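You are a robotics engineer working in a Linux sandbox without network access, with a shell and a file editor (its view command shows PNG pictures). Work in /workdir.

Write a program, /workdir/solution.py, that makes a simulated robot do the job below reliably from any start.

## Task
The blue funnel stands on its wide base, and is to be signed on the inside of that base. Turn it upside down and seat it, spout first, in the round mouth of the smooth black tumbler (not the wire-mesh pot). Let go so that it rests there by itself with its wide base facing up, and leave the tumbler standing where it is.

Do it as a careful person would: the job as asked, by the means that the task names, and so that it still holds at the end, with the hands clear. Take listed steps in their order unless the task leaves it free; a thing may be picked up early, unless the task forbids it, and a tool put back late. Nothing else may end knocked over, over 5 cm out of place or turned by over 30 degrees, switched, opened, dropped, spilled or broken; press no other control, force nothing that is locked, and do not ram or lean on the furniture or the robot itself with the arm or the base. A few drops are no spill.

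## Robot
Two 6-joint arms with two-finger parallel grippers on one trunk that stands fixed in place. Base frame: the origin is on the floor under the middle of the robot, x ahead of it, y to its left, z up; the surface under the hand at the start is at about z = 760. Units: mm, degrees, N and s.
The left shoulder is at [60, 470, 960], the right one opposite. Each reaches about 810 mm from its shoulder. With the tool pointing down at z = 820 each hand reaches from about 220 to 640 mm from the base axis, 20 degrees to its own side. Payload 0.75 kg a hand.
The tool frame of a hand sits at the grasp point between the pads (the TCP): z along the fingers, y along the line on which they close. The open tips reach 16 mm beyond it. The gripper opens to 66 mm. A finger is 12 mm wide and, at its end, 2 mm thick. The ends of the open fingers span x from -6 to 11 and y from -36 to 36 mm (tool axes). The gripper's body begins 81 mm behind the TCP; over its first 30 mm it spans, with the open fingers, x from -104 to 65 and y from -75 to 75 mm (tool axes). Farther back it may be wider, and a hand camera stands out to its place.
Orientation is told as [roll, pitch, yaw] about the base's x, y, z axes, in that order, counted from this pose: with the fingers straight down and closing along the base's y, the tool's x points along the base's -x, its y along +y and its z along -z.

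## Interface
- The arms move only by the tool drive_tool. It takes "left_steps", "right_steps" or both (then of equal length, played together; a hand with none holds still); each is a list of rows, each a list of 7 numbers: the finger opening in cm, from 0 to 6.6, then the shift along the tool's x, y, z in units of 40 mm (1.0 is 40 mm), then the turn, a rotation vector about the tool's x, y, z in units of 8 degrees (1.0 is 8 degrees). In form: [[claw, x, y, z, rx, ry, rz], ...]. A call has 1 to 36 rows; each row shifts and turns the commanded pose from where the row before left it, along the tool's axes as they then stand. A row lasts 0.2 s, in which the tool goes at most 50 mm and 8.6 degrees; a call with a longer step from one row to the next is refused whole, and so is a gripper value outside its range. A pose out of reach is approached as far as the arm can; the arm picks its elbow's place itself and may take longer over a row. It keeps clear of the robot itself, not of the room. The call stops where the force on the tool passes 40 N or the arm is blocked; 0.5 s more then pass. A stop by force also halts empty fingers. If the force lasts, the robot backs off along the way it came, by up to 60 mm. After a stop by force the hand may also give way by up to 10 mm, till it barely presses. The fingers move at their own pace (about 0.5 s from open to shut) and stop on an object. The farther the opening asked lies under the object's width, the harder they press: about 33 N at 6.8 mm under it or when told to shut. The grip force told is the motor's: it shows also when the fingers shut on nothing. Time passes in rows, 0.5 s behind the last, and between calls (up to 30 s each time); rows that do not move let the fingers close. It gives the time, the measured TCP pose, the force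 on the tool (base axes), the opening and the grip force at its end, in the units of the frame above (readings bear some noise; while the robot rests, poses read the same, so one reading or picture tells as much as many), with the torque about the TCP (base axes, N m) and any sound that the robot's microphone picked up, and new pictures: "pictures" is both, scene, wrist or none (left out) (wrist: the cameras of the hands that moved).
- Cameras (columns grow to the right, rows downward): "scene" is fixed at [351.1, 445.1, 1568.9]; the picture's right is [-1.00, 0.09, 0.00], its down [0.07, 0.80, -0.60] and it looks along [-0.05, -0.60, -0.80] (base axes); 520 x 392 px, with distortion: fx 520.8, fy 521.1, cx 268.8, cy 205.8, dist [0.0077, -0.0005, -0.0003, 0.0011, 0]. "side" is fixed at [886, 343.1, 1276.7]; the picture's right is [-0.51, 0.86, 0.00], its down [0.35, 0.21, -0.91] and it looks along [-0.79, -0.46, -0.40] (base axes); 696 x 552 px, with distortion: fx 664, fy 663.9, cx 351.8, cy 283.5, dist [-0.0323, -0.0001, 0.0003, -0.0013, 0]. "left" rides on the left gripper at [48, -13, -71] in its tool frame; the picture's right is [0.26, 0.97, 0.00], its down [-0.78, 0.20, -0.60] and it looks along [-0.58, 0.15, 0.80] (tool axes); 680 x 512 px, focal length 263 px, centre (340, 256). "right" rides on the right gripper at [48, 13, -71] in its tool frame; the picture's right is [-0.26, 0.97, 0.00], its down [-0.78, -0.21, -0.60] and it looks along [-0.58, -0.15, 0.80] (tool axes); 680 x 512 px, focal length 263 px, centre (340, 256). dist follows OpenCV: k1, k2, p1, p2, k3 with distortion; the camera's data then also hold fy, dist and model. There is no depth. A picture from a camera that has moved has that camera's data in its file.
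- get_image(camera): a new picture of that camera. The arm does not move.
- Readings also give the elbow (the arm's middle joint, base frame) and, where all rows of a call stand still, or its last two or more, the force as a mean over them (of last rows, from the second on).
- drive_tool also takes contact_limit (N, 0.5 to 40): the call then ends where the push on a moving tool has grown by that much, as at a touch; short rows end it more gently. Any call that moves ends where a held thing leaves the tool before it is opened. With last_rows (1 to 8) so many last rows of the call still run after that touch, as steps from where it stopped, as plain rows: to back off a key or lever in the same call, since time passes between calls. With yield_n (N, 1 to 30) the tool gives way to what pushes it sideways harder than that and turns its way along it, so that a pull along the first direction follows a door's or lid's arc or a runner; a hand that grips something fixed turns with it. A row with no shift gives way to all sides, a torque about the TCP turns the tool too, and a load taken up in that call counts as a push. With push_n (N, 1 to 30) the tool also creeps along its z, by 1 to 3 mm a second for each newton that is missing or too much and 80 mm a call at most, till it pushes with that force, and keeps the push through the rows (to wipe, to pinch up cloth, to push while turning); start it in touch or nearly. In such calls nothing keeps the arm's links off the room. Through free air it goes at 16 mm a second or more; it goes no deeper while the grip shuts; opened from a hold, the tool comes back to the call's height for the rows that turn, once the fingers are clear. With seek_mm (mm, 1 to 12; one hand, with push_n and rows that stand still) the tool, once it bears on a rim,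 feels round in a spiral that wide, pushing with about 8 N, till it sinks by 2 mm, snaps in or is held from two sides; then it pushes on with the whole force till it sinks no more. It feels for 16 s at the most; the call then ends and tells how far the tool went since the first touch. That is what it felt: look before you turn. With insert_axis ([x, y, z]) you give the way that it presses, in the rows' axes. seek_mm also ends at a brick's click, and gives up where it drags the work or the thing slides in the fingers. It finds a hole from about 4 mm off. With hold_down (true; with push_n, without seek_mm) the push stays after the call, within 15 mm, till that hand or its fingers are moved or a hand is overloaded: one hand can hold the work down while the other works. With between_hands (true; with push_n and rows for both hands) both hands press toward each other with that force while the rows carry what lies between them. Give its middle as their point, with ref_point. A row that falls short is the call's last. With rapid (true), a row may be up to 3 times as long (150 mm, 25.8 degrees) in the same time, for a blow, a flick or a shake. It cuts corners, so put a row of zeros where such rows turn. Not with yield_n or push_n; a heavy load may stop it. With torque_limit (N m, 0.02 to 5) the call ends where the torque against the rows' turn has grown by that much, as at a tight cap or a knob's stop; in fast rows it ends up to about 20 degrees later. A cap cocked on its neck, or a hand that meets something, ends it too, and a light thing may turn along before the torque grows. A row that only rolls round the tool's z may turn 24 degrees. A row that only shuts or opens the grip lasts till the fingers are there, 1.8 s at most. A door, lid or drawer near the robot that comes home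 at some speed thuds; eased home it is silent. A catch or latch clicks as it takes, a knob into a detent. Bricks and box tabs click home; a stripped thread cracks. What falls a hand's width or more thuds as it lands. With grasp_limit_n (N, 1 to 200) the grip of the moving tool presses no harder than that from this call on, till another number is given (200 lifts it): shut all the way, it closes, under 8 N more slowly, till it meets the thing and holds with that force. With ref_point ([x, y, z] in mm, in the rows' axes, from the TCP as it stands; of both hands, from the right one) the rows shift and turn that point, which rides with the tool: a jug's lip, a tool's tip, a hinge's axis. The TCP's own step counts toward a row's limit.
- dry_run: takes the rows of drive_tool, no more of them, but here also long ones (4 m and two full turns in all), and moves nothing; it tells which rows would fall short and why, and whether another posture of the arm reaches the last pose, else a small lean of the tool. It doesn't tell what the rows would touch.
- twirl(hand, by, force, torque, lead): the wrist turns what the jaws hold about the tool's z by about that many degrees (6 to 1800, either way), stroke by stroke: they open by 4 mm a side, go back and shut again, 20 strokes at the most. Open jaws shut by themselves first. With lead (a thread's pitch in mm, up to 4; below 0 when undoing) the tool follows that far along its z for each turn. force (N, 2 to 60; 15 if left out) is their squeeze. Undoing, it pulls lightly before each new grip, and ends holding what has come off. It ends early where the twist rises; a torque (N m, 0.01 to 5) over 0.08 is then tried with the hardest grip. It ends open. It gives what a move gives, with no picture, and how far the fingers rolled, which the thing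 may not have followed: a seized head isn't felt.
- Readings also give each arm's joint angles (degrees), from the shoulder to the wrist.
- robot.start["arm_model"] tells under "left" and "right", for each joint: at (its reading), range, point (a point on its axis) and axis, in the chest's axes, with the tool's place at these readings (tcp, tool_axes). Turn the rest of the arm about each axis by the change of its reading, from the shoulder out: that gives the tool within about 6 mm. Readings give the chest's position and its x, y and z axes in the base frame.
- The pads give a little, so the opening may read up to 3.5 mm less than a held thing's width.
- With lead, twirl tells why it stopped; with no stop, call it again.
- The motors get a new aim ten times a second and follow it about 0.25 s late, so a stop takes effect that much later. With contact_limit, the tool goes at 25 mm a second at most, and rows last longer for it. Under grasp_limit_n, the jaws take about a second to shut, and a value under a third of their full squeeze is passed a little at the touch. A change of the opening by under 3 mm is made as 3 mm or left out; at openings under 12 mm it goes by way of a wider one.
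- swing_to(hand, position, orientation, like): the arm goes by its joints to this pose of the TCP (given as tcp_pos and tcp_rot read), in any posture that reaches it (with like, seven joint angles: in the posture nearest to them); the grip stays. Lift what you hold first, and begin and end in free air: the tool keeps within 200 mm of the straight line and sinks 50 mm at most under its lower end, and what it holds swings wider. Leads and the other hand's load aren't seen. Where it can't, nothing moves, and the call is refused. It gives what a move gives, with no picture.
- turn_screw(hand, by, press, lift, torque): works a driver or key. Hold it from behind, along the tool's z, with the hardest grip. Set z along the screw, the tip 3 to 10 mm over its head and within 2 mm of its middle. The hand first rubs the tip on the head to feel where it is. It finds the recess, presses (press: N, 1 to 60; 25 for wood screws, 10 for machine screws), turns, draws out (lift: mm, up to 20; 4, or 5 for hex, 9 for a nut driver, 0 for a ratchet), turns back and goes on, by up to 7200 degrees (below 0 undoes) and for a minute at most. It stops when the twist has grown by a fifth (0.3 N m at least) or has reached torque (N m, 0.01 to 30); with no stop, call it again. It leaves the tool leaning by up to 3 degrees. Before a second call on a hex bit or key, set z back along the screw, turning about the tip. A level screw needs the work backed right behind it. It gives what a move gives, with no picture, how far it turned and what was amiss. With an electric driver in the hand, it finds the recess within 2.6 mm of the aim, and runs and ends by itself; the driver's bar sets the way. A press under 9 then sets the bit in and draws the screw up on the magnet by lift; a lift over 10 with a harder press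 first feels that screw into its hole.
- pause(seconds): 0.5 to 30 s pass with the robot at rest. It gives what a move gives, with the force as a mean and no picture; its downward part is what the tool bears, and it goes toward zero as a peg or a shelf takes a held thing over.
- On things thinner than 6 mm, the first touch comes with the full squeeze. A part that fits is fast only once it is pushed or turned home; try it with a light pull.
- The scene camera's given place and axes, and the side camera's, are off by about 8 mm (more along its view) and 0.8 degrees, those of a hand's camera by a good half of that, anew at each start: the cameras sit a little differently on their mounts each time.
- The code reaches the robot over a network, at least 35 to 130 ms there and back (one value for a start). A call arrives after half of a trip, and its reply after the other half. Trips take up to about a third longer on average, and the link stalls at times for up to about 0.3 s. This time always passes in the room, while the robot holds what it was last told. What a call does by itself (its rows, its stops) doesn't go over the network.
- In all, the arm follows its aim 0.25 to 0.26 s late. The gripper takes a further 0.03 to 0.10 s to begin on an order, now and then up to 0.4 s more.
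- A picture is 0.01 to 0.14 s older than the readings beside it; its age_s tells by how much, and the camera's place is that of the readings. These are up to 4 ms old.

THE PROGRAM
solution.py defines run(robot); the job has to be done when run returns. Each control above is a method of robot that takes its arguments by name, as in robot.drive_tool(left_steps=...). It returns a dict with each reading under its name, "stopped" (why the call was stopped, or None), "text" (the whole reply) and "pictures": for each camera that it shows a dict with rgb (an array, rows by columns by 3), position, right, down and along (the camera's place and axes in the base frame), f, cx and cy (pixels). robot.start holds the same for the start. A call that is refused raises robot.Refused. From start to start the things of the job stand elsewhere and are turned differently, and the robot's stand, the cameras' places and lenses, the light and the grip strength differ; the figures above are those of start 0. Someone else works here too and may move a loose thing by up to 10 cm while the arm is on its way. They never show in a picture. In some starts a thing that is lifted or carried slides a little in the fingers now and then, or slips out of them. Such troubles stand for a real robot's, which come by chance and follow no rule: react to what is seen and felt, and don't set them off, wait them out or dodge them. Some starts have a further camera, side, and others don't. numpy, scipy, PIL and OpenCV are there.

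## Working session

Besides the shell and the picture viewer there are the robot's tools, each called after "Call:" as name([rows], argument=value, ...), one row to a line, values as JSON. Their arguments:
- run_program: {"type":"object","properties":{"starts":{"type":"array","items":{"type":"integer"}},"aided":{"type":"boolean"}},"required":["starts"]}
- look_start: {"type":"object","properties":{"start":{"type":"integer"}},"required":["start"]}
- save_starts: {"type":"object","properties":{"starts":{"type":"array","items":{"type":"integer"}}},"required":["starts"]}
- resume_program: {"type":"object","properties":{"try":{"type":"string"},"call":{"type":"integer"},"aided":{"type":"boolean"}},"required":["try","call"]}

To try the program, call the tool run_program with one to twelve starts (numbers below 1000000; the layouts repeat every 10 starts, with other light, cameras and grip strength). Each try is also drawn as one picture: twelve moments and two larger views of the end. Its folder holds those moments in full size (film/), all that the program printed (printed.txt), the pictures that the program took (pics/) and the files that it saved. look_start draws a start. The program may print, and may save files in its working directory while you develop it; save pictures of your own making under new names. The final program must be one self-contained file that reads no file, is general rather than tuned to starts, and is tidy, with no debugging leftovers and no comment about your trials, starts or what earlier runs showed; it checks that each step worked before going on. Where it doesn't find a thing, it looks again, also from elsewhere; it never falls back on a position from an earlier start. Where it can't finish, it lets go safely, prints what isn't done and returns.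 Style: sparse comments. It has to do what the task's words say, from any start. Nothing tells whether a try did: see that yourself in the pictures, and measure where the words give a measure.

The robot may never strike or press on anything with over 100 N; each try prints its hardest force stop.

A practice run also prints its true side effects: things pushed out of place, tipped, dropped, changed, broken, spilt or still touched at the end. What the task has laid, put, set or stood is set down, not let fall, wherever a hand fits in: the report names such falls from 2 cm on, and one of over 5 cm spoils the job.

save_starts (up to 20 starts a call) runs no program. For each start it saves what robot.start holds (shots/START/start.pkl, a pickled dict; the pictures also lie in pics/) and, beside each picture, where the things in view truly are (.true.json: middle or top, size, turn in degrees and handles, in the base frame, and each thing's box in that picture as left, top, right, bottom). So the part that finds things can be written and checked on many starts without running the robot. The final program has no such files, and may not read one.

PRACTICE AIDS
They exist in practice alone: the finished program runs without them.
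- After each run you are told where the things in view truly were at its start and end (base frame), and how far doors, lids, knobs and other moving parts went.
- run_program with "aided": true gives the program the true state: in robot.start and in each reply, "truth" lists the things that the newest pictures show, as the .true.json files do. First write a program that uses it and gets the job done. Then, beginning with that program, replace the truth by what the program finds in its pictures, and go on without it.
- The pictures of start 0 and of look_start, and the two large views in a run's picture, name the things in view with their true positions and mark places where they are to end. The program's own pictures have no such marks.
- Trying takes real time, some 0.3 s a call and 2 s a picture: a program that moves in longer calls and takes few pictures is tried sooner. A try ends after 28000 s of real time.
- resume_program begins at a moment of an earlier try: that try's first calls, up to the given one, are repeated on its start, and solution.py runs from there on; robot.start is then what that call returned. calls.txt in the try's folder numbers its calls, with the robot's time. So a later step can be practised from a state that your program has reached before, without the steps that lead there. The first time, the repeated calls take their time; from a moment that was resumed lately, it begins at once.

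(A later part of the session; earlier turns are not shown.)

```bash
cd /workdir/dev; wc -l *.py; cat vis.py
```

```text
   13 an1.py
  142 arm.py
   22 dbg.py
   14 draw.py
   13 e1.py
   69 e2.py
   14 fing.py
   78 fing2.py
  381 job.py
   39 kin.py
   12 lg.py
   34 lib0.py
   12 mont.py
   14 off.py
   24 t1.py
   27 t2.py
   20 t3.py
    7 t4.py
  453 vis.py
    7 wrap.py
 1395 total
"""Turns the blue funnel over, by passing it from hand to hand, and seats it in the black tumbler.

Units are mm and radians, in the base frame. Things are found by fitting their outlines to the pictures.
"""
import copy

import cv2
import numpy as np
from scipy import ndimage
from scipy.spatial.transform import Rotation as Rot

DEG = np.pi / 180
UP = np.array([0.0, 0.0, 1.0])
HANDS = ("left", "right")
TABLE = 760.0

# (radius, height) of the funnel on its wide base: rim, rim band, neck, tip.
FUNNEL = [(57.5, 0.0), (57.3, 4.2), (7.8, 72.7), (5.8, 125.0)]
TUMBLER = [(31.0, 0.0), (36.5, 125.0)]
MOUTH = 34.3
SEAT = 161.0  # height of the seated funnel's wide base over the table
# Corners on the outline of a finger, and rough solids around all of it; y counts from the pad.
FINGER = [(7.7, 0.2, 16.5), (-2.2, 0.2, 16.5), (-18.6, 4.5, -31), (7.7, 1.9, 16.5), (14.6, 15.2, -16)]
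FINGER_BULK = [[(x, y, 17.5) for x in (-3, 9) for y in (-1, 3)] + [(x, y, -50) for x in (-27, 25) for y in (4, 32)],
               [(x, y, z) for x in (-27, 23) for y in (4, 30) for z in (-42, -95)]]


# ---------------------------------------------------------------- geometry

def unit(v):
    v = np.asarray(v, float)
    return v / (np.linalg.norm(v, axis=-1, keepdims=True) + 1e-12)


def norm(v):
    return float(np.linalg.norm(v))


def turn(rotvec):
    return Rot.from_rotvec(rotvec).as_matrix()


def rotvec(R):
    return Rot.from_matrix(R).as_rotvec()


def angle(a, b):
    return float(np.arccos(np.clip(unit(a) @ unit(b), -1, 1)))


def swing(a, b):
    """The shortest rotation that takes direction a to direction b."""
    return turn(unit(np.cross(a, b)) * angle(a, b))


def across(v, axis):
    return unit(v - axis * (v @ axis))


def heading(azimuth):
    return np.array([np.cos(azimuth), np.sin(azimuth), 0.0])


def frame(z, y=None):
    z = unit(z)
    y = across(np.eye(3)[np.argmin(abs(z))] if y is None else np.asarray(y, float), z)
    return np.stack([np.cross(y, z), y, z], 1)


def lathe(profile, n=72):
    a = np.linspace(0, 2 * np.pi, n, endpoint=False)
    rings = [np.stack([r * np.cos(a), r * np.sin(a), np.full(n, h)], 1) for r, h in profile]
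    return np.vstack(rings)


def fingers(corners, gap):
    return [(np.array(corners, float) + [0, gap / 2, 0]) * [1, side, 1] for side in (-1, 1)]


def tool_pose(reply, hand):
    R = Rot.from_euler("xyz", reply[hand + "_tcp_rot"], degrees=True).as_matrix()
    return np.array(reply[hand + "_tcp_pos"], float), R @ np.diag([-1.0, 1.0, -1.0])


# ---------------------------------------------------------------- vision

class Body:
    """Convex parts with a pose, and how far that pose may be off: shifts in base axes, turns in its own."""

    def __init__(self, parts, colour, p, R, slack, hole=None):
        self.parts, self.colour = parts, colour
        self.p, self.R, self.slack = np.array(p, float), R, np.array(slack, float)
        self.hole = hole

    @property
    def axis(self):
        return self.R[:, 2]

    def placed(self, V):
        return V @ self.R.T + self.p


FUNNEL_PARTS = [lathe(FUNNEL[:3]), lathe(FUNNEL[2:], 24)]
TUMBLER_PARTS = [lathe(TUMBLER)]


def make_funnel(p, axis, standing=False):
    """p is the middle of the wide base; the axis runs from there to the spout's tip."""
    slack = [60, 60, 0.5, 1e-3, 1e-3, 1e-4] if standing else [40, 40, 40, 15 * DEG, 15 * DEG, 1e-4]
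    return Body(FUNNEL_PARTS, "blue", p, frame(axis), slack)


def make_tumbler(p):
    mouth = lathe([(MOUTH, TUMBLER[1][1])])
    return Body(TUMBLER_PARTS, "dark", [p[0], p[1], TABLE], np.eye(3), [60, 60, 0.5, 1e-3, 1e-3, 1e-4], mouth)


class View:
    """A picture and its camera, whose pose is corrected by a shift and a spin about a pivot."""

    def __init__(self, name, picture):
        self.name = name
        self.given = (np.array(picture["position"], float),
                      frame(picture["along"], picture["down"]))
        self.focal = np.array([picture["f"], picture.get("fy", picture["f"])], float)
        self.centre = np.array([picture["cx"], picture["cy"]], float) - 0.5
        self.dist = picture.get("dist")
        self.pivot, self.slack = self.given[0], np.array([8.0] * 3 + [0.6 * DEG] * 3)
        self.error = np.zeros(6)
        self.tool = None

        self.rgb = rgb = cv2.GaussianBlur(np.asarray(picture["rgb"], np.float32), (0, 0), 0.7)
        r, g, b = rgb[..., 0], rgb[..., 1], rgb[..., 2]
        self.shape = r.shape
        self.value = rgb.max(2)
        blueness = (b - r) / (b + r + 30)
        labels, _ = ndimage.label((blueness > 0.055) & (b > g) & (b > 32))
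        self.blue = np.isin(labels, np.unique(labels[(blueness > 0.17) & (b > g + 8) & (labels > 0)]))
        self.dark = (self.value < 90) & (self.value - rgb.min(2) < 45) & ~self.blue
        sheen = ndimage.binary_dilation(self.blue, iterations=7) & (blueness > -0.08) & ~self.dark
        self.bluish = self.blue | (sheen & (self.value < 200))
        self.dull = self.blue | ((r < 175) & (r - b < 60))
        self.hidden = np.zeros(self.shape, bool)

    def ride(self, nominal, mount, gap):
        """Puts the camera on a hand, whose read pose is only roughly true."""
        R = self.given[1] @ nominal[1].T
        p = self.given[0] - R @ nominal[0]
        self.tool = (p, R)
        self.given = (p + R @ mount[0], R @ mount[1])
        self.pivot, self.slack = p, np.array([8.0] * 3 + [2.5 * DEG] * 3)
        bulk = [V for corners in FINGER_BULK for V in fingers(corners, gap)]
        self.hidden = self.silhouette(Body(bulk, "dark", p, R, np.zeros(6))) & (self.value < 115) & ~self.blue
        self.hidden = ndimage.binary_dilation(self.hidden, iterations=2)

    def corrected(self, p, R):
        spin = turn(self.error[3:])
        return self.pivot + self.error[:3] + spin @ (p - self.pivot), spin @ R

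    def project(self, P):
        p, R = self.corrected(*self.given)
        d = (P - p) @ R
        depth = d[..., 2]
        xy = d[..., :2] / np.maximum(depth, 2)[..., None]
        if self.dist is not None:
            k1, k2, p1, p2, k3 = self.dist
            x, y = xy[..., 0], xy[..., 1]
            s = np.minimum(x * x + y * y, 1.5)
            xy = xy * (1 + s * (k1 + s * (k2 + s * k3)))[..., None] + np.stack(
                [2 * p1 * x * y + p2 * (s + 2 * x * x), p1 * (s + 2 * y * y) + 2 * p2 * x * y], -1)
        return np.clip(xy, -40, 40) * self.focal + self.centre, depth

    def at_height(self, uv, z):
        p, R = self.corrected(*self.given)
        ray = R @ np.append((uv - self.centre) / self.focal, 1)
        return p + ray * (z - p[2]) / ray[2] if ray[2] * (z - p[2]) > 0 else None

    def contains(self, uv, margin=1):
        return np.all((uv > margin) & (uv < np.array(self.shape[::-1]) - 1 - margin), axis=-1)

    def pick(self, image, uv):
        col = np.clip(np.rint(uv[..., 0]).astype(int), 0, self.shape[1] - 1)
        row = np.clip(np.rint(uv[..., 1]).astype(int), 0, self.shape[0] - 1)
        return image[row, col]

    def hulls(self, body, parts):
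        found = []
        for V in parts:
            uv, depth = self.project(body.placed(V))
            if depth.max() > 10:
                order = cv2.convexHull(uv.astype(np.float32), returnPoints=False)[:, 0]
                found.append((V[order], uv[order], depth[order]))
        return found

    def silhouette(self, body):
        mask = np.zeros(self.shape, np.uint8)
        for _, uv, _ in self.hulls(body, body.parts):
            cv2.fillConvexPoly(mask, np.rint(uv * 8).astype(np.int32), 1, shift=3)
        return mask > 0

    def outline(self, body, step=4.0):
        """Points of the body on its outline, with their outward normals and the length each stands for."""
        hulls, rows = self.hulls(body, body.parts), [np.zeros((0, 8))]
        holes = [] if body.hole is None else self.hulls(body, [body.hole])
        for k, (V, uv, depth) in enumerate(hulls + holes):
            edge = np.roll(uv, -1, 0) - uv
            length = np.linalg.norm(edge, axis=1)
            count = np.clip(np.ceil(length / step), 1, 80).astype(int) * (np.minimum(depth, np.roll(depth, -1)) > 10)
            i = np.repeat(np.arange(len(V)), count)
            s = (np.arange(len(i)) - np.repeat(np.cumsum(count) - count, count) + 0.5) / count[i]
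            X = V[i] + s[:, None] * (np.roll(V, -1, 0)[i] - V[i])
            at = self.project(body.placed(X))[0]
            normal = unit(edge[i][:, ::-1] * [1, -1])
            keep = self.contains(at, 4)
            for _, other, _ in hulls[:k] + hulls[k + 1:]:
                out = unit((np.roll(other, -1, 0) - other)[:, ::-1] * [1, -1])
                beyond = ((at + normal) @ out.T - (other * out).sum(1)).max(1)
                keep &= beyond > 0.5 if k < len(hulls) else beyond < -4
            rows.append(np.column_stack([X, at, normal, length[i] / count[i]])[keep])
        rows = np.vstack(rows)
        return rows[:, :3], rows[:, 3:5], rows[:, 5:7], rows[:, 7]

    def edges(self, body, reach):
        """Seeks the body's edge within reach of each outline point."""
        X, at, normal, length = self.outline(body)
        if not len(X):
            return X, at, normal, length
        t = np.arange(-reach - 4, reach + 4.1, 0.5)
        uv = at[:, None] + normal[:, None] * t[None, :, None]
        line = cv2.remap(self.rgb, uv.astype(np.float32), None, cv2.INTER_LINEAR, borderMode=cv2.BORDER_REPLICATE)
        inner = lambda a, px=2.5: np.roll(a, int(2 * px), 1)
        outer = lambda a, px=3.0: np.roll(a, -int(2 * px), 1)
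        step = outer(line, 1) - inner(line, 1)
        blue, value = self.pick(self.blue, uv), line.max(2)
        if body.colour == "blue":
            slope = np.linalg.norm(step, axis=2) / 1.5
            good = inner(self.pick(self.dull, uv)) & ~outer(blue) & (inner(blue) | (step[..., 0] > 0))
            worth = np.where(inner(blue), 1.0, 0.7)
        else:
            slope = step[..., :2].mean(2)
            good = (inner(value) < 0.72 * outer(value, 1.5)) & (inner(value, 4) < 135) & ~outer(blue) & ~inner(blue)
            worth = 1.0
        free = self.contains(uv) & ~self.pick(self.hidden, uv)
        good &= inner(free) & outer(free) & (abs(t) <= reach)
        good &= (slope > 10) & (slope >= inner(slope, 0.5)) & (slope > outer(slope, 0.5))
        good &= np.linalg.norm(step, axis=2) > 0.36 * np.linalg.norm(outer(line, 4) - inner(line, 4), axis=2)
        best = np.argmax(good * worth * np.sqrt(abs(slope)) / (1 + (t / reach) ** 2), axis=1)
        rows = np.arange(len(X))
        a, b, c = (slope[rows, np.clip(best + k, 0, len(t) - 1)] for k in (-1, 0, 1))
        offset = t[best] + 0.25 * (a - c) / np.minimum(a - 2 * b + c, -1e-6)
        ok = good[rows, best]
        return X[ok], (at + normal * offset[:, None])[ok], normal[ok], length[ok]


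def fit(views, bodies, reaches=(24, 16, 10, 6, 4, 3, 2)):
    """Adjusts the bodies and the cameras together. Returns the length of outline met by an edge, per body and view."""
    priors = [(b.p.copy(), b.R.copy()) for b in bodies]
    pairs = [(i, j) for i in range(len(bodies)) for j in range(len(views))]
    first_view, first_bias = 6 * len(bodies), 6 * (len(bodies) + len(views))
    slack = np.concatenate([x.slack for x in bodies + views] + [np.full(len(pairs), 0.3)])
    bias, met = np.zeros(len(pairs)), np.zeros((len(bodies), len(views)))
    for reach in reaches:
        found = [views[j].edges(bodies[i], reach) for i, j in pairs]
        for _ in range(3):
            state = [np.append(b.p - p, rotvec(R.T @ b.R)) for b, (p, R) in zip(bodies, priors)]
            H = np.diag(slack ** -2)
            g = H @ np.concatenate(state + [v.error for v in views] + [bias])
            for k, ((i, j), (X, target, normal, length)) in enumerate(zip(pairs, found)):
                body, view = bodies[i], views[j]
                P = body.placed(X)
                uv, depth = view.project(P)
                r = ((uv - target) * normal).sum(1) + bias[k]
                pull = np.column_stack([normal * view.focal, -(normal * (uv - view.centre)).sum(1)])
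                pull = pull @ view.corrected(*view.given)[1].T / np.maximum(depth, 10)[:, None]
                J = np.column_stack([pull, np.cross(X, pull @ body.R), -pull,
                                     -np.cross(P - view.pivot - view.error[:3], pull), np.ones(len(r))])
                scale = max(0.5, reach / 4)
                w = length / 10 / (scale ** 2 + r ** 2)
                at = np.r_[6 * i:6 * i + 6, first_view + 6 * j:first_view + 6 * j + 6, first_bias + k]
                H[np.ix_(at, at)] += J.T @ (J * w[:, None])
                g[at] += J.T @ (w * r)
                met[i, j] = length[abs(r) < 1.2].sum()
            step = -np.linalg.solve(H, g)
            for i, body in enumerate(bodies):
                body.p, body.R = body.p + step[6 * i:6 * i + 3], body.R @ turn(step[6 * i + 3:6 * i + 6])
            for j, view in enumerate(views):
                view.error = view.error + step[first_view + 6 * j:first_view + 6 * j + 6]
            bias = bias + step[first_bias:]
    return met


def nominal_mount(reply, hand):
    p, R = tool_pose(reply, hand)
    picture = reply["pictures"][hand]
    return (picture["position"] - p) @ R, R.T @ frame(picture["along"], picture["down"])


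def fit_mount(reply, hand):
    """Where the hand's camera sits in the tool frame, from the outline of the open fingers; and how well that fits."""
    view = View(hand, reply["pictures"][hand])
    view.given = nominal_mount(reply, hand)
    view.pivot, view.slack = view.given[0], np.array([5.0] * 3 + [0.35 * DEG] * 3)
    pair = Body(fingers(FINGER, reply[hand + "_finger_gap"]), "dark", np.zeros(3), np.eye(3), [1e-3] * 3 + [1e-5] * 3)
    best = (0.0, view.given)
    for guess in (0, -10, 10):
        view.error = np.append(guess * view.given[1][:, 2], np.zeros(3))
        met = fit([view], [pair], (26, 18, 12, 8, 5, 3, 2)).sum()
        if met > best[0]:
            best = (met, view.corrected(*view.given))
    return best[1], best[0]


def best_shift(view, body, reach):
    """The shift in pixels, within reach, that lays the body's silhouette best on its colour."""
    if body.colour == "blue":
        score = view.blue * 1.0 - ~(view.bluish | view.dark | view.hidden)
    else:
        score = np.where(view.hidden | view.blue, 0.0, np.where(view.value < 110, 1.0, -1.0))
    shape = view.silhouette(body)
    if shape.sum() < 50:
        return np.zeros(2)
    rim = ndimage.binary_dilation(shape, iterations=6)
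    rows, cols = ndimage.find_objects(rim * 1)[0]
    stencil = shape * 1.0 - (rim & ~shape) * (body.colour == "dark") * 2.0
    window = np.pad(score, reach)[rows.start:rows.stop + 2 * reach, cols.start:cols.stop + 2 * reach]
    match = cv2.matchTemplate(window.astype(np.float32), stencil[rows, cols].astype(np.float32), cv2.TM_CCORR)
    dv, du = np.mgrid[-reach:reach + 1, -reach:reach + 1]
    k = np.argmax(match - 0.04 * shape.sum() * np.hypot(du, dv) / reach)
    return np.array([du.flat[k], dv.flat[k]], float)


def aim_view(view, body, reach):
    """Turns the camera so that the body is expected about where it shows."""
    du, dv = best_shift(view, body, reach) / view.focal
    p, R = view.corrected(*view.given)
    depth = view.project(body.p + 50 * body.axis)[1]
    ray = unit(body.p + 50 * body.axis - p)
    moved = unit(ray + (R @ [du, dv, 0]) * depth / norm(body.p + 50 * body.axis - p))
    spin = swing(moved, ray) @ turn(view.error[3:])
    view.error = np.append(p - view.pivot - spin @ (view.given[0] - view.pivot), rotvec(spin))


def slide_body(view, body, reach):
    """Slides the body at its height to about where it shows."""
    middle = body.p + 45 * body.axis
    there = view.at_height(view.project(middle)[0] + best_shift(view, body, reach), middle[2])
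    if there is not None:
        body.p = body.p + there - middle


def agreement(view, body):
    """How well a picture bears out the body.

    Gives the share of the whole outline that an edge meets, that share of the outline in sight,
    and the share of the area that has a fitting colour.
    """
    _, at, _, whole = view.outline(body)
    X, target, normal, length = view.edges(body, 2)
    met = length[abs(((view.project(body.placed(X))[0] - target) * normal).sum(1)) < 1.3].sum()
    corners = view.project(body.placed(np.vstack(body.parts)))[0].astype(np.float32)
    around = cv2.arcLength(cv2.convexHull(corners), True)
    shape = ndimage.binary_erosion(view.silhouette(body), iterations=2) & ~view.hidden
    if body.colour == "blue":
        right = view.dull if (shape & view.blue).sum() > 0.3 * (shape & ~view.dark).sum() else view.blue
    else:
        right = view.bluish | (view.value < 170)
    in_sight = whole[~view.pick(view.hidden, at)].sum()
    return met / max(around, 1), met / max(in_sight, 1), (shape & right).sum() / max(shape.sum(), 40)


def borne_out(view, body):
    whole, in_sight, area = agreement(view, body)
    return whole > 0.25 and in_sight > 0.5 and area > 0.85


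def on_table(p):
    return 180 < p[0] < 850 and abs(p[1]) < 750


def tumbler_guesses(view):
    """Places on the table where a dark shape like the tumbler's shows."""
    grid = np.stack(np.meshgrid(np.arange(220, 800, 8.0), np.arange(-700, 700, 8.0), [TABLE]), -1)[:, :, 0]
    away = unit((grid - view.given[0]) * [1, 1, 0])
    side = np.cross(UP, away)
    (r0, _), (r1, top) = TUMBLER
    probes = [(a, top, 1) for a in range(-90, 91, 30)] + [(a, 0, -1) for a in (140, 180, 220)]
    probes += [(a, h, 0) for a in (-90, 90) for h in (25, 50, 75, 100)]
    score = np.zeros(grid.shape[:2])
    for a, h, lift in probes:
        out, r = away * np.cos(a * DEG) + side * np.sin(a * DEG), r0 + (r1 - r0) * h / top
        (u, depth), (v, _) = (view.project(grid + out * (r + d) + UP * (h + 0.5 * d * lift)) for d in (-7, 8))
        inside, outside = view.pick(view.value, u), view.pick(view.value, v)
        score += view.contains(u) & (depth > 50) & ~view.pick(view.hidden, u) & (inside < np.minimum(135, 0.72 * outside))
    for h in (top, 0.7 * top):
        score *= view.pick(view.value, view.project(grid + UP * h)[0]) < 80
    peaks = (score == ndimage.maximum_filter(score, 9)) & (score >= 0.5 * len(probes))
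    guesses = []
    for p in grid[peaks][np.argsort(-score[peaks])]:
        if all(norm(p - q) > 40 for q in guesses):
            guesses.append(p)
    return guesses[:4]


def mouth_is_black(view, tumbler):
    uv = view.project(tumbler.placed(lathe([(8, 125), (16, 125), (24, 125)], 24)))[0]
    seen = view.contains(uv) & ~view.pick(view.hidden | view.bluish, uv)
    return seen.sum() < 12 or np.percentile(view.pick(view.value, uv[seen]), 90) < 60


def funnel_guesses(view):
    """Resting poses of the funnel, on its base or on its side, that might explain each blue patch."""
    (rim, _), (tip, length) = FUNNEL[0], FUNNEL[-1]
    dip = np.arctan2(rim - tip, length)
    labels, _ = ndimage.label(view.blue)
    sizes = np.bincount(labels.ravel())[1:]
    for k in np.argsort(-sizes)[:4]:
        p = view.at_height(np.array(ndimage.center_of_mass(labels == k + 1))[::-1], TABLE + 35)
        if p is None or not on_table(p) or sizes[k] * (view.project(p)[1] / view.focal[0]) ** 2 < 2000:
            continue
        yield make_funnel([p[0], p[1], TABLE], UP, standing=True)
        for azimuth in np.arange(12) * 30 * DEG:
            axis = heading(azimuth) * np.cos(dip) - UP * np.sin(dip)
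            lying = make_funnel(np.append(p[:2] - 25 * axis[:2], TABLE + rim * np.cos(dip)), axis)
            lying.R, lying.slack = frame(axis, UP), np.array([60, 60, 3, 3 * DEG, 30 * DEG, 1e-4])
            yield lying


def detect(view, colour):
    """The funnel or the tumbler that this picture shows best, if it shows one, with a score."""
    guesses = funnel_guesses(view) if colour == "blue" else map(make_tumbler, tumbler_guesses(view))
    best = (0.0, None)
    for body in guesses:
        trial = copy.copy(view)
        for reach in (30, 10):
            slide_body(trial, body, reach)
        fit([trial], [body], (12, 8, 5, 3, 2))
        outline, _, area = agreement(trial, body)
        if outline > max(0.5, best[0]) and area > 0.9 and (colour == "blue" or mouth_is_black(trial, body)):
            best = (outline, body)
            if outline > 0.85:
                break
    return best


def tab_direction(view, funnel):
    """Which way the flat tab stands out from the rim."""
    body = ndimage.binary_dilation(view.silhouette(funnel), iterations=1)
    score = np.where(body | view.hidden, 0.4, np.where(view.bluish, 1.0, 0.3 * view.dull))
    patch = np.array([(r, s, 1.0) for r in (62, 66, 70, 74) for s in (-7, 0, 7)])
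    spins = [turn(a * UP) for a in np.arange(72) * 5 * DEG]
    uv = view.project(funnel.placed(np.array([patch @ S.T for S in spins])))[0]
    best = np.argmax(np.where(view.contains(uv), view.pick(score, uv), 0.4).mean(1))
    return funnel.R @ spins[best][:, 0]
```

```bash
cd /workdir/dev; cat arm.py; cat job.py
```

```text
# ---------------------------------------------------------------- arms

OUT_OF_REACH = 1000.0


class Arm:
    """One arm's kinematics, and what it was last told."""

    def __init__(self, name, start):
        model = start["arm_model"][name]
        chest, axes = np.array(start["chest position"], float), np.array(start["chest axes"], float)
        self.name = name
        self.used = [i for i, a in enumerate(model["axis"]) if np.any(a)]
        self.axes = unit(np.array(model["axis"])[self.used] @ axes)
        self.points = np.array(model["point"])[self.used] @ axes + chest
        self.zero = np.array(model["at"])[self.used] * DEG
        self.range = np.array(model["range"])[self.used] * DEG
        tool = np.array(model["tool_axes"]) @ axes
        self.tool = (np.array(model["tcp"]) @ axes + chest, frame(tool[2], tool[1]))
        self.shoulder = self.points[1]
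        self.aim = tool_pose(start, name)
        self.opening = min(66.0, start[name + "_finger_gap"])
        self.nominal = self.mount = nominal_mount(start, name)

    def forward(self, q):
        R, t, axes, points = np.eye(3), np.zeros(3), [], []
        for axis, point, step in zip(self.axes, self.points, turn(self.axes * (q - self.zero)[:, None])):
            axes.append(R @ axis)
            points.append(R @ point + t)
            R, t = R @ step, t + R @ (point - step @ point)
        p = R @ self.tool[0] + t
        return p, R @ self.tool[1], np.vstack([np.cross(axes, p - np.array(points)).T, 200 * np.array(axes).T])

    def inverse(self, pose, q):
        for _ in range(12):
            p, R, J = self.forward(q)
            miss = np.append(pose[0] - p, 200 * rotvec(pose[1] @ R.T))
            if norm(miss) < 1:
                break
            q = q + np.clip(np.linalg.solve(J.T @ J + 100 * np.eye(6), J.T @ miss), -0.4, 0.4)
        return q, norm(miss)

    def strain(self, poses, q):
        """How near a way comes to joint limits, full stretch or a straight wrist."""
        worst = 0.0
        for pose in poses:
            q, miss = self.inverse(pose, q)
            room = np.minimum(q - self.range[:, 0], self.range[:, 1] - q)
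            if miss > 3 or room.min() < 2 * DEG:
                return OUT_OF_REACH
            tight = np.append(room, [q[2] - 15 * DEG, abs(q[4]) - 5 * DEG])
            worst = max(worst, float((np.maximum(0, 25 * DEG - tight) ** 2).sum() / (10 * DEG) ** 2))
        return worst


def way(start, goal, mm=50.0, deg=15.0, ref=np.zeros(3)):
    """Poses from start to goal, on which the tool's point ref goes straight."""
    (p0, R0), (p1, R1) = start, goal
    spin = rotvec(R1 @ R0.T)
    a, b = p0 + R0 @ ref, p1 + R1 @ ref
    n = int(max(1, np.ceil((norm(b - a) + norm(spin) * norm(ref)) / mm), np.ceil(norm(spin) / (deg * DEG))))
    poses = []
    for s in np.arange(1, n + 1) / n:
        R = turn(s * spin) @ R0
        poses.append((a + s * (b - a) - R @ ref, R))
    return poses


def route(start, goals, **steps):
    return [pose for a, b in zip([start] + goals, goals) for pose in way(a, b, **steps)]


class Trouble(Exception):
    """A step did not work."""


class Rig:
    """The robot: moves by poses, and hands out views."""

    def __init__(self, robot):
        self.robot, self.reply = robot, robot.start
        self.arms = {hand: Arm(hand, robot.start) for hand in HANDS}
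        self.fixed = [name for name in robot.start["pictures"] if name not in HANDS]

    def pose(self, hand):
        return tool_pose(self.reply, hand)

    def joints(self, hand):
        return np.array(self.reply[hand + "_joint angles"])[self.arms[hand].used] * DEG

    def gap(self, hand):
        return self.reply[hand + "_finger_gap"]

    def strain(self, hand, goals, ref=np.zeros(3)):
        arm = self.arms[hand]
        return arm.strain(route(arm.aim, goals, ref=ref), self.joints(hand))

    def easiest(self, hand, options, ref=np.zeros(3)):
        """Of (cost, goals) options, the goals that suit the arm best."""
        best = (OUT_OF_REACH, None)
        for cost, goals in sorted(options, key=lambda option: option[0]):
            if cost < best[0]:
                cost += self.strain(hand, goals, ref)
                best = min(best, (cost, goals), key=lambda option: option[0])
        if best[1] is None:
            raise Trouble(f"out of the {hand} arm's reach")
        return best[1]

    def play(self, hand, poses, rest):
        arm = self.arms[hand]
        poses = poses + [poses[-1] if poses else arm.aim] * rest
        for first in range(0, len(poses), 36):
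            rows = []
            for p, R in poses[first:first + 36]:
                shift, spin = (p - arm.aim[0]) @ arm.aim[1] / 40, rotvec(arm.aim[1].T @ R) / (8 * DEG)
                rows.append([round(float(x), 5) for x in (arm.opening / 10, *shift, *spin)])
                arm.aim = (p, R)
            self.reply = self.robot.drive_tool(**{hand + "_steps": rows})
            if self.reply["stopped"]:
                arm.aim = self.pose(hand)
                raise Trouble(f"the {hand} arm stopped: {self.reply['stopped']}")

    def go(self, hand, goals, mm=30.0, deg=6.5, ref=np.zeros(3)):
        self.play(hand, route(self.arms[hand].aim, goals, mm=mm, deg=deg, ref=ref), 1)

    def nudge(self, hand, shift, spin=np.eye(3), mm=10.0):
        """Moves the command by a shift and a turn in base axes, so that the joints' lag carries over."""
        p, R = self.arms[hand].aim
        self.go(hand, [(p + shift, spin @ R)], mm, 4.0)

    def grip(self, hand, opening):
        self.arms[hand].opening = opening
        self.play(hand, [], 2)

    def view(self, name, reply=None):
        reply = reply or self.robot.get_image(camera=name)
        view = View(name, reply["pictures"][name])
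        if name in HANDS:
            view.ride(self.arms[name].nominal, self.arms[name].mount, self.gap(name))
        return view


# ---------------------------------------------------------------- the job

OPEN = 66.0
PAD = np.array([2.7, 0.0, 0.0])  # middle of the pads in the tool frame
SPOUT_GRIP = 96.0  # height of the pads over the wide base
RIM_SLANT = 31 * DEG  # between the fingers on the rim and the funnel's axis
PASS_HEIGHT = TABLE + 230
CARRY_HEIGHT = TABLE + 285  # of the wide base, with the spout's tip over the tumbler's rim


def other(hand):
    return HANDS[hand == "left"]


def side(hand):
    return 1.0 if hand == "left" else -1.0


def level(v):
    return v * [1, 1, 0]


def backed(pose, distance):
    return pose[0] - distance * pose[1][:, 2], pose[1]


def raised(pose, height):
    return pose[0] + height * UP, pose[1]


def spout_grip(funnel, R):
    return funnel.p + SPOUT_GRIP * funnel.axis - R @ PAD, R


def rim_grip(funnel, outward, flip):
    """The tool pose with a finger on either face of the wall, at the rim in that direction."""
    a, u = funnel.axis, across(outward, funnel.axis)
    R = frame(a * np.cos(RIM_SLANT) - u * np.sin(RIM_SLANT), flip * u)
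    return funnel.p + 51.5 * u + 10.5 * a - R @ PAD, R


class Job:
    def __init__(self, robot):
        self.rig = Rig(robot)
        self.funnel = self.tumbler = self.tab = None
        self.holder = self.held = None  # the hand that holds the funnel, and the funnel's pose in its tool frame
        self.errors = {}  # each camera's last correction
        self.tools = {}  # each hand's pose as last seen

    # ---- seeing

    def calibrate(self):
        rig = self.rig
        for hand, arm in rig.arms.items():
            reply = rig.robot.start
            for x in (None, 400, 480):
                if x:
                    arm.opening = OPEN
                    self.park(hand, x)
                    reply = dict(rig.reply, pictures=rig.robot.get_image(camera=hand)["pictures"])
                mount, met = fit_mount(reply, hand)
                if met > 380:
                    arm.mount = mount
                    break

    def view(self, name, reply=None):
        view = self.rig.view(name, reply)
        view.error = self.errors.get(name, view.error)
        return view

    def keep(self, views):
        for view in views:
            self.errors[view.name] = view.error
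            if view.tool:
                self.tools[view.name] = view.corrected(*view.tool)
            if view.name == self.holder:
                p, R = self.tools[view.name]
                self.held = ((self.funnel.p - p) @ R, self.funnel.axis @ R)

    def search(self, colour, hands, views):
        """Finds the funnel or the tumbler in these views, else from further places with these hands."""
        def best(views):
            found = [(*detect(view, colour), view) for view in views]
            found = [f for f in found if f[1] is not None]
            if not found:
                return None
            votes = lambda f: f[0] + sum(g[0] for g in found if norm(level(g[1].p - f[1].p)) < 60)
            _, body, view = max(found, key=votes)
            if colour == "blue":
                self.tab = tab_direction(view, body)
            return body

        body = best(views)
        for x, y, lean in ((380, 200, 0), (430, 170, 20), (300, 170, 0), (380, 380, 10), (450, 330, 30)):
            for hand in hands:
                if body is None:
                    self.park(hand, x, y, lean * DEG)
                    body = best([self.view(name) for name in [hand] + self.rig.fixed])
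        if body is None:
            raise Trouble("the funnel is not to be seen" if colour == "blue" else "the tumbler is not to be seen")
        return body

    def follow(self, view, expected, reaches=(40, 90)):
        """The funnel, fitted in a hand's view near where it is expected."""
        start = view.error
        for reach in reaches:
            funnel, view.error = copy.copy(expected), start
            if reach:
                aim_view(view, funnel, reach)
            fit([view], [funnel], (24, 16, 10, 6, 4, 3, 2) if reach else (10, 6, 4, 3, 2))
            if borne_out(view, funnel):
                self.funnel = funnel
                self.keep([view])
                return
        raise Trouble(f"the {view.name} hand's camera does not show the funnel where it should be")

    def check_hold(self):
        """Makes sure that the funnel is still in the hand, and sees how it sits there."""
        if self.rig.gap(self.holder) < 1.2:
            raise Trouble("the funnel is not in the fingers")
        view = self.view(self.holder)
        p, R = view.corrected(*view.tool)
        self.follow(view, make_funnel(p + R @ self.held[0], R @ self.held[1]), (0, 25, 70))
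        return view

    def look_at_seat(self, watcher):
        """Fits funnel and tumbler together in every view that bears them out. False if the tumbler is not there."""
        views = [self.check_hold()] if self.holder else []
        watch = self.view(watcher)
        funnel, tumbler = make_funnel(self.funnel.p, self.funnel.axis), make_tumbler(self.tumbler.p)
        aim_view(watch, funnel, 50)
        fit(views + [watch], [funnel])
        if not borne_out(watch, funnel):
            raise Trouble("the watching hand's camera does not show the funnel")
        slide_body(watch, tumbler, 30)
        fit([watch], [funnel, tumbler], (12, 8, 5, 3, 2))
        if not borne_out(watch, tumbler):
            return False
        fit(views + [watch], [funnel, tumbler], (16, 8, 5, 3, 2))
        views.append(watch)
        for name in self.rig.fixed:
            view, f, t = self.view(name), copy.copy(funnel), copy.copy(tumbler)
            aim_view(view, t, 20)
            f.slack = t.slack = np.array([1, 1, 1, 0.01, 0.01, 1e-4])
            fit([view], [f, t], (6, 4, 3, 2))
            if borne_out(view, f) and borne_out(view, t):
                views.append(view)
        fit(views, [funnel, tumbler], (4, 3, 2, 2))
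        self.funnel, self.tumbler = funnel, tumbler
        self.keep(views)
        return True

    # ---- moving

    def park(self, hand, x=380, y=260, lean=0.0):
        """Takes an empty hand up and to its own side, looking at the table."""
        p, R = self.rig.arms[hand].aim
        goal = (np.array([x, side(hand) * y, TABLE + 320]), frame(heading(0) * np.sin(lean) - UP * np.cos(lean), [0, 1, 0]))
        inward = unit(level(self.rig.arms[hand].shoulder - p))
        rise = max(0.0, TABLE + 260 - p[2])
        options = []
        for pull in (0, 60, 120):
            clear = (p + rise * UP + pull * inward, R)
            options.append((pull / 100, [clear, goal]))
            for roll in (-120 * DEG, 120 * DEG):
                half = way(clear, goal, 1e4, 1e4)[0][0] / 2 + clear[0] / 2
                options.append((3 + pull / 100, [clear, (half, swing(R[:, 2], -UP) @ R @ turn(roll * UP)), goal]))
        self.rig.go(hand, self.rig.easiest(hand, options))

    def approach(self, hand, grip, distances, tolerance):
        """Closes in on the pose grip(funnel) along the fingers, looking and correcting at each distance."""
        rig = self.rig
        for distance in list(distances) + [0, 0, 0, None]:
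            before = self.funnel
            self.follow(self.view(hand), before)
            self.tab = swing(before.axis, self.funnel.axis) @ self.tab
            (p, R), (goal, G) = self.tools[hand], grip(self.funnel)
            miss = (goal - p) @ G
            if np.all(abs(miss) < (tolerance if distance is not None else 2 * np.array(tolerance))):
                return
            if distance is None or (miss[2] < 35 and norm(miss[:2]) > 22):
                break
            if norm(miss[:2]) > 20:
                rig.nudge(hand, G[:, :2] @ miss[:2], G @ R.T, 20)
                p, R = p + G[:, :2] @ miss[:2], G
            rig.nudge(hand, goal - distance * G[:, 2] - p, G @ R.T)
        raise Trouble(f"the {hand} hand does not line up with the funnel")

    def take(self, hand, widths):
        self.rig.grip(hand, 0.0)
        if not widths[0] < self.rig.gap(hand) < widths[1]:
            self.rig.grip(hand, OPEN)
            raise Trouble(f"the {hand} hand missed its grip")

    def hold_with(self, hand):
        p, R = self.tools[hand]
        self.holder, self.held = hand, ((self.funnel.p - p) @ R, self.funnel.axis @ R)
        self.held_tab = self.tab @ R

    def holding_pose(self, p, axis, spin):
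        """The tool pose that puts the held funnel's base at p and its axis that way, spun about it."""
        R = self.rig.arms[self.holder].aim[1]
        R = turn(spin * axis) @ swing(R @ self.held[1], axis) @ R
        return p - R @ self.held[0], R

    def carry(self, options):
        hand = self.holder
        self.rig.go(hand, self.rig.easiest(hand, options, self.held[0]), 25.0, 6.0, self.held[0])
        self.check_hold()

    def lift(self, height):
        """Raises the held funnel's base to that height, drawing it in where the arm would be stretched."""
        arm = self.rig.arms[self.holder]
        rise = max(0.0, height - self.funnel.p[2])
        first, inward = raised(arm.aim, min(rise, 25.0)), unit(level(arm.shoulder - arm.aim[0]))
        self.carry([(pull / 15, [first, (arm.aim[0] + rise * UP + pull * inward, arm.aim[1])]) for pull in (0, 30, 60, 100)])

    # ---- steps

    def pick_by_spout(self, hand):
        rig = self.rig
        out = unit(level(self.funnel.p - rig.arms[hand].shoulder))
        options = []
        for lean in np.array([0, 10, 20, 30, 40]) * DEG:
            grip = spout_grip(self.funnel, frame(out * np.sin(lean) - UP * np.cos(lean), np.cross(UP, out)))
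            options.append((lean / (8 * DEG), [backed(grip, 110), grip]))
        above, (_, R) = rig.easiest(hand, options)
        rig.go(hand, [above])
        view = self.view(hand)
        self.follow(view, self.funnel)
        self.tab = tab_direction(view, self.funnel)
        self.approach(hand, lambda funnel: spout_grip(funnel, R), (55, 28), [2.5, 4.0, 5.0])
        self.take(hand, (9, 24))
        self.hold_with(hand)
        self.lift(TABLE + 155)

    def pass_over(self):
        """Holds the funnel out with its wide base to the other hand, which takes it by the top of its rim."""
        rig, giver = self.rig, self.holder
        taker, axis = other(giver), side(giver) * heading(90 * DEG)

        def rim_ways(funnel):
            grips = [rim_grip(funnel, UP, flip) for flip in (1, -1)]
            return [(1.0 - grip[1][1, 1] * 0 + float(grip[1][0, 0] > 0), [backed(grip, 100), grip]) for grip in grips]

        options = []
        for x in (400, 440, 480):
            for y in (-60, 0, 60, 110):
                p = np.array([x, side(giver) * y, PASS_HEIGHT])
                cost = min(cost + rig.strain(taker, goals) for cost, goals in rim_ways(make_funnel(p, axis)))
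                cost += max(0, 170 - norm(level(p - self.tumbler.p))) / 40 + max(0, self.tumbler.p[0] - x) / 30
                for spin in np.arange(-150, 151, 15) * DEG:
                    pose = self.holding_pose(p, axis, spin)
                    if angle(pose[1] @ self.held_tab, UP) > 55 * DEG:
                        options.append((cost + 3 * (1 - abs(pose[1][2, 1])) + 0.3 * abs(spin), [pose]))
        self.carry(options)
        self.tab = self.tools[giver][1] @ self.held_tab
        standoff, (_, R) = rig.easiest(taker, rim_ways(self.funnel))
        rig.go(taker, [backed(standoff, 40), standoff])
        self.check_hold()
        flip = np.sign(R[2, 1])
        self.funnel = make_funnel(self.funnel.p, self.funnel.axis)
        self.approach(taker, lambda funnel: rim_grip(funnel, UP, flip), (50, 22), [6.0, 2.5, 3.5])
        self.take(taker, (1.5, 10))
        self.hold_with(taker)
        self.check_hold()
        rig.grip(giver, OPEN)
        rig.nudge(giver, -70 * rig.pose(giver)[1][:, 2], mm=15)
        self.park(giver)
        self.check_hold()

    def pick_by_rim(self):
        """Takes a funnel that lies on its side, or sits askew in the tumbler."""
        rig, funnel = self.rig, self.funnel
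        top = across(UP + 0.05 * heading(0), funnel.axis)
        options = {hand: [] for hand in HANDS}
        for spin in np.arange(-180, 180, 15) * DEG:
            outward = turn(spin * funnel.axis) @ top
            for flip in (1, -1):
                grip = rim_grip(funnel, outward, flip)
                if grip[1][2, 2] < -0.6 and grip[0][2] > TABLE + 65 and angle(outward, self.tab) > 45 * DEG:
                    for hand in HANDS:
                        far = max(0, norm(level(self.tumbler.p - rig.arms[hand].shoulder)) - 600) / 10
                        goals = [raised(backed(grip, 100), 40), backed(grip, 100), grip]
                        options[hand].append((far + 5 * (1 + grip[1][2, 2]) + rig.strain(hand, goals), hand, goals, outward, flip))
        cost, hand, goals, outward, flip = min(options["left"] + options["right"], key=lambda o: o[0], default=[OUT_OF_REACH] * 5)
        if cost >= OUT_OF_REACH:
            raise Trouble("the funnel lies out of reach")
        rig.go(hand, goals[:2])
        self.approach(hand, lambda funnel: rim_grip(funnel, outward, flip), (50, 22), [6.0, 2.5, 3.5])
        self.take(hand, (1.5, 10))
        self.hold_with(hand)

    def hover(self):
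        """Brings the funnel, spout down, over the tumbler."""
        self.lift(CARRY_HEIGHT)
        p = np.append(self.tumbler.p[:2], CARRY_HEIGHT)
        options = []
        for spin in np.arange(-180, 180, 15) * DEG:
            over, seated = (self.holding_pose(q, -UP, spin) for q in (p, self.tumbler.p + SEAT * UP))
            options.append((0.3 * abs(spin), [over, seated]))
        hand = self.holder
        self.carry([(0, self.rig.easiest(hand, options, self.held[0])[:1])])

    def watch(self, hand):
        """Sets the free hand's camera to see the tumbler's mouth and the funnel from the side."""
        arm, target = self.rig.arms[hand], self.tumbler.p + 150 * UP
        out = unit(level(target - arm.shoulder))
        options = []
        for distance in (270, 330, 400):
            for swerve in np.array([0, 15, -15, 30, -30]) * DEG:
                for dip in np.array([28, 36]) * DEG:
                    ahead = turn(swerve * UP) @ out
                    sight, z = (ahead * np.cos(d) - UP * np.sin(d) for d in (dip, dip + 20 * DEG))
                    R = frame(z, np.cross(UP, ahead))
                    cost = (distance - 270) / 30 + abs(swerve) * 2 + (dip - 28 * DEG) * 5
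                    options.append((cost, [(target - distance * sight - R @ arm.mount[0], R)]))
        self.rig.go(hand, self.rig.easiest(hand, options))

    def seat(self):
        rig, hand = self.rig, self.holder
        watcher = other(hand)
        for _ in range(3):
            self.hover()
            self.watch(watcher)
            if self.look_at_seat(watcher):
                break
            self.tumbler = self.search("dark", [watcher], [self.view(name) for name in list(HANDS) + rig.fixed])
            self.park(watcher)
        else:
            raise Trouble("the tumbler is not to be seen from close by")
        heights = [100, 60, 25, 11, 1]
        for _ in range(12):
            off = self.funnel.p - self.tumbler.p - SEAT * UP
            aside, tilt = norm(off[:2]), angle(self.funnel.axis, -UP)
            print('seat', off, tilt / DEG, self.held[0], self.held[1] * 100)
            if off[2] < 3.5 and aside < 3 and tilt < 4 * DEG:
                break
            lower = [h for h in heights if h < off[2] - 4 or h == heights[-1]]
            height = lower[0] if aside + 60 * tilt < 5 + 0.5 * lower[0] else min(max(off[2], 11), heights[0])
            (p, R), S = self.tools[hand], swing(self.funnel.axis, -UP)
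            rig.nudge(hand, self.tumbler.p + (SEAT + height) * UP - S @ R @ self.held[0] - p, S, 8.0)
            if not self.look_at_seat(watcher):
                raise Trouble("the tumbler is no longer where it was")
        else:
            raise Trouble("the funnel does not line up with the tumbler")
        rig.grip(hand, 22.0)
        self.holder = None
        rig.nudge(hand, -60 * self.tools[hand][1][:, 2])
        rig.arms[hand].opening = OPEN
        self.park(hand)
        return watcher

    def is_seated(self, watcher):
        if not self.look_at_seat(watcher):
            raise Trouble("the tumbler is no longer where it was")
        off = self.funnel.p - self.tumbler.p - SEAT * UP
        print('final', off, angle(self.funnel.axis, -UP) / DEG)
        return angle(self.funnel.axis, -UP) < 9 * DEG and abs(off[2]) < 6

    def run(self):
        rig = self.rig
        views = [self.view(name, rig.robot.start) for name in rig.robot.start["pictures"]]
        self.calibrate()
        views = [self.view(name, rig.robot.start) for name in rig.robot.start["pictures"]]
        self.tumbler = self.search("dark", HANDS, views)
        self.funnel = self.search("blue", HANDS, views)
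        reach = lambda hand, body: norm(level(body.p - rig.arms[hand].shoulder))
        giver = min(HANDS, key=lambda hand: max(reach(hand, self.funnel) / 620, reach(other(hand), self.tumbler) / 700))
        self.park(other(giver))
        self.pick_by_spout(giver)
        self.pass_over()
        watcher = self.seat()
        print(self.is_seated(watcher))
        self.park(watcher)


def run(robot):
    Job(robot).run()
```

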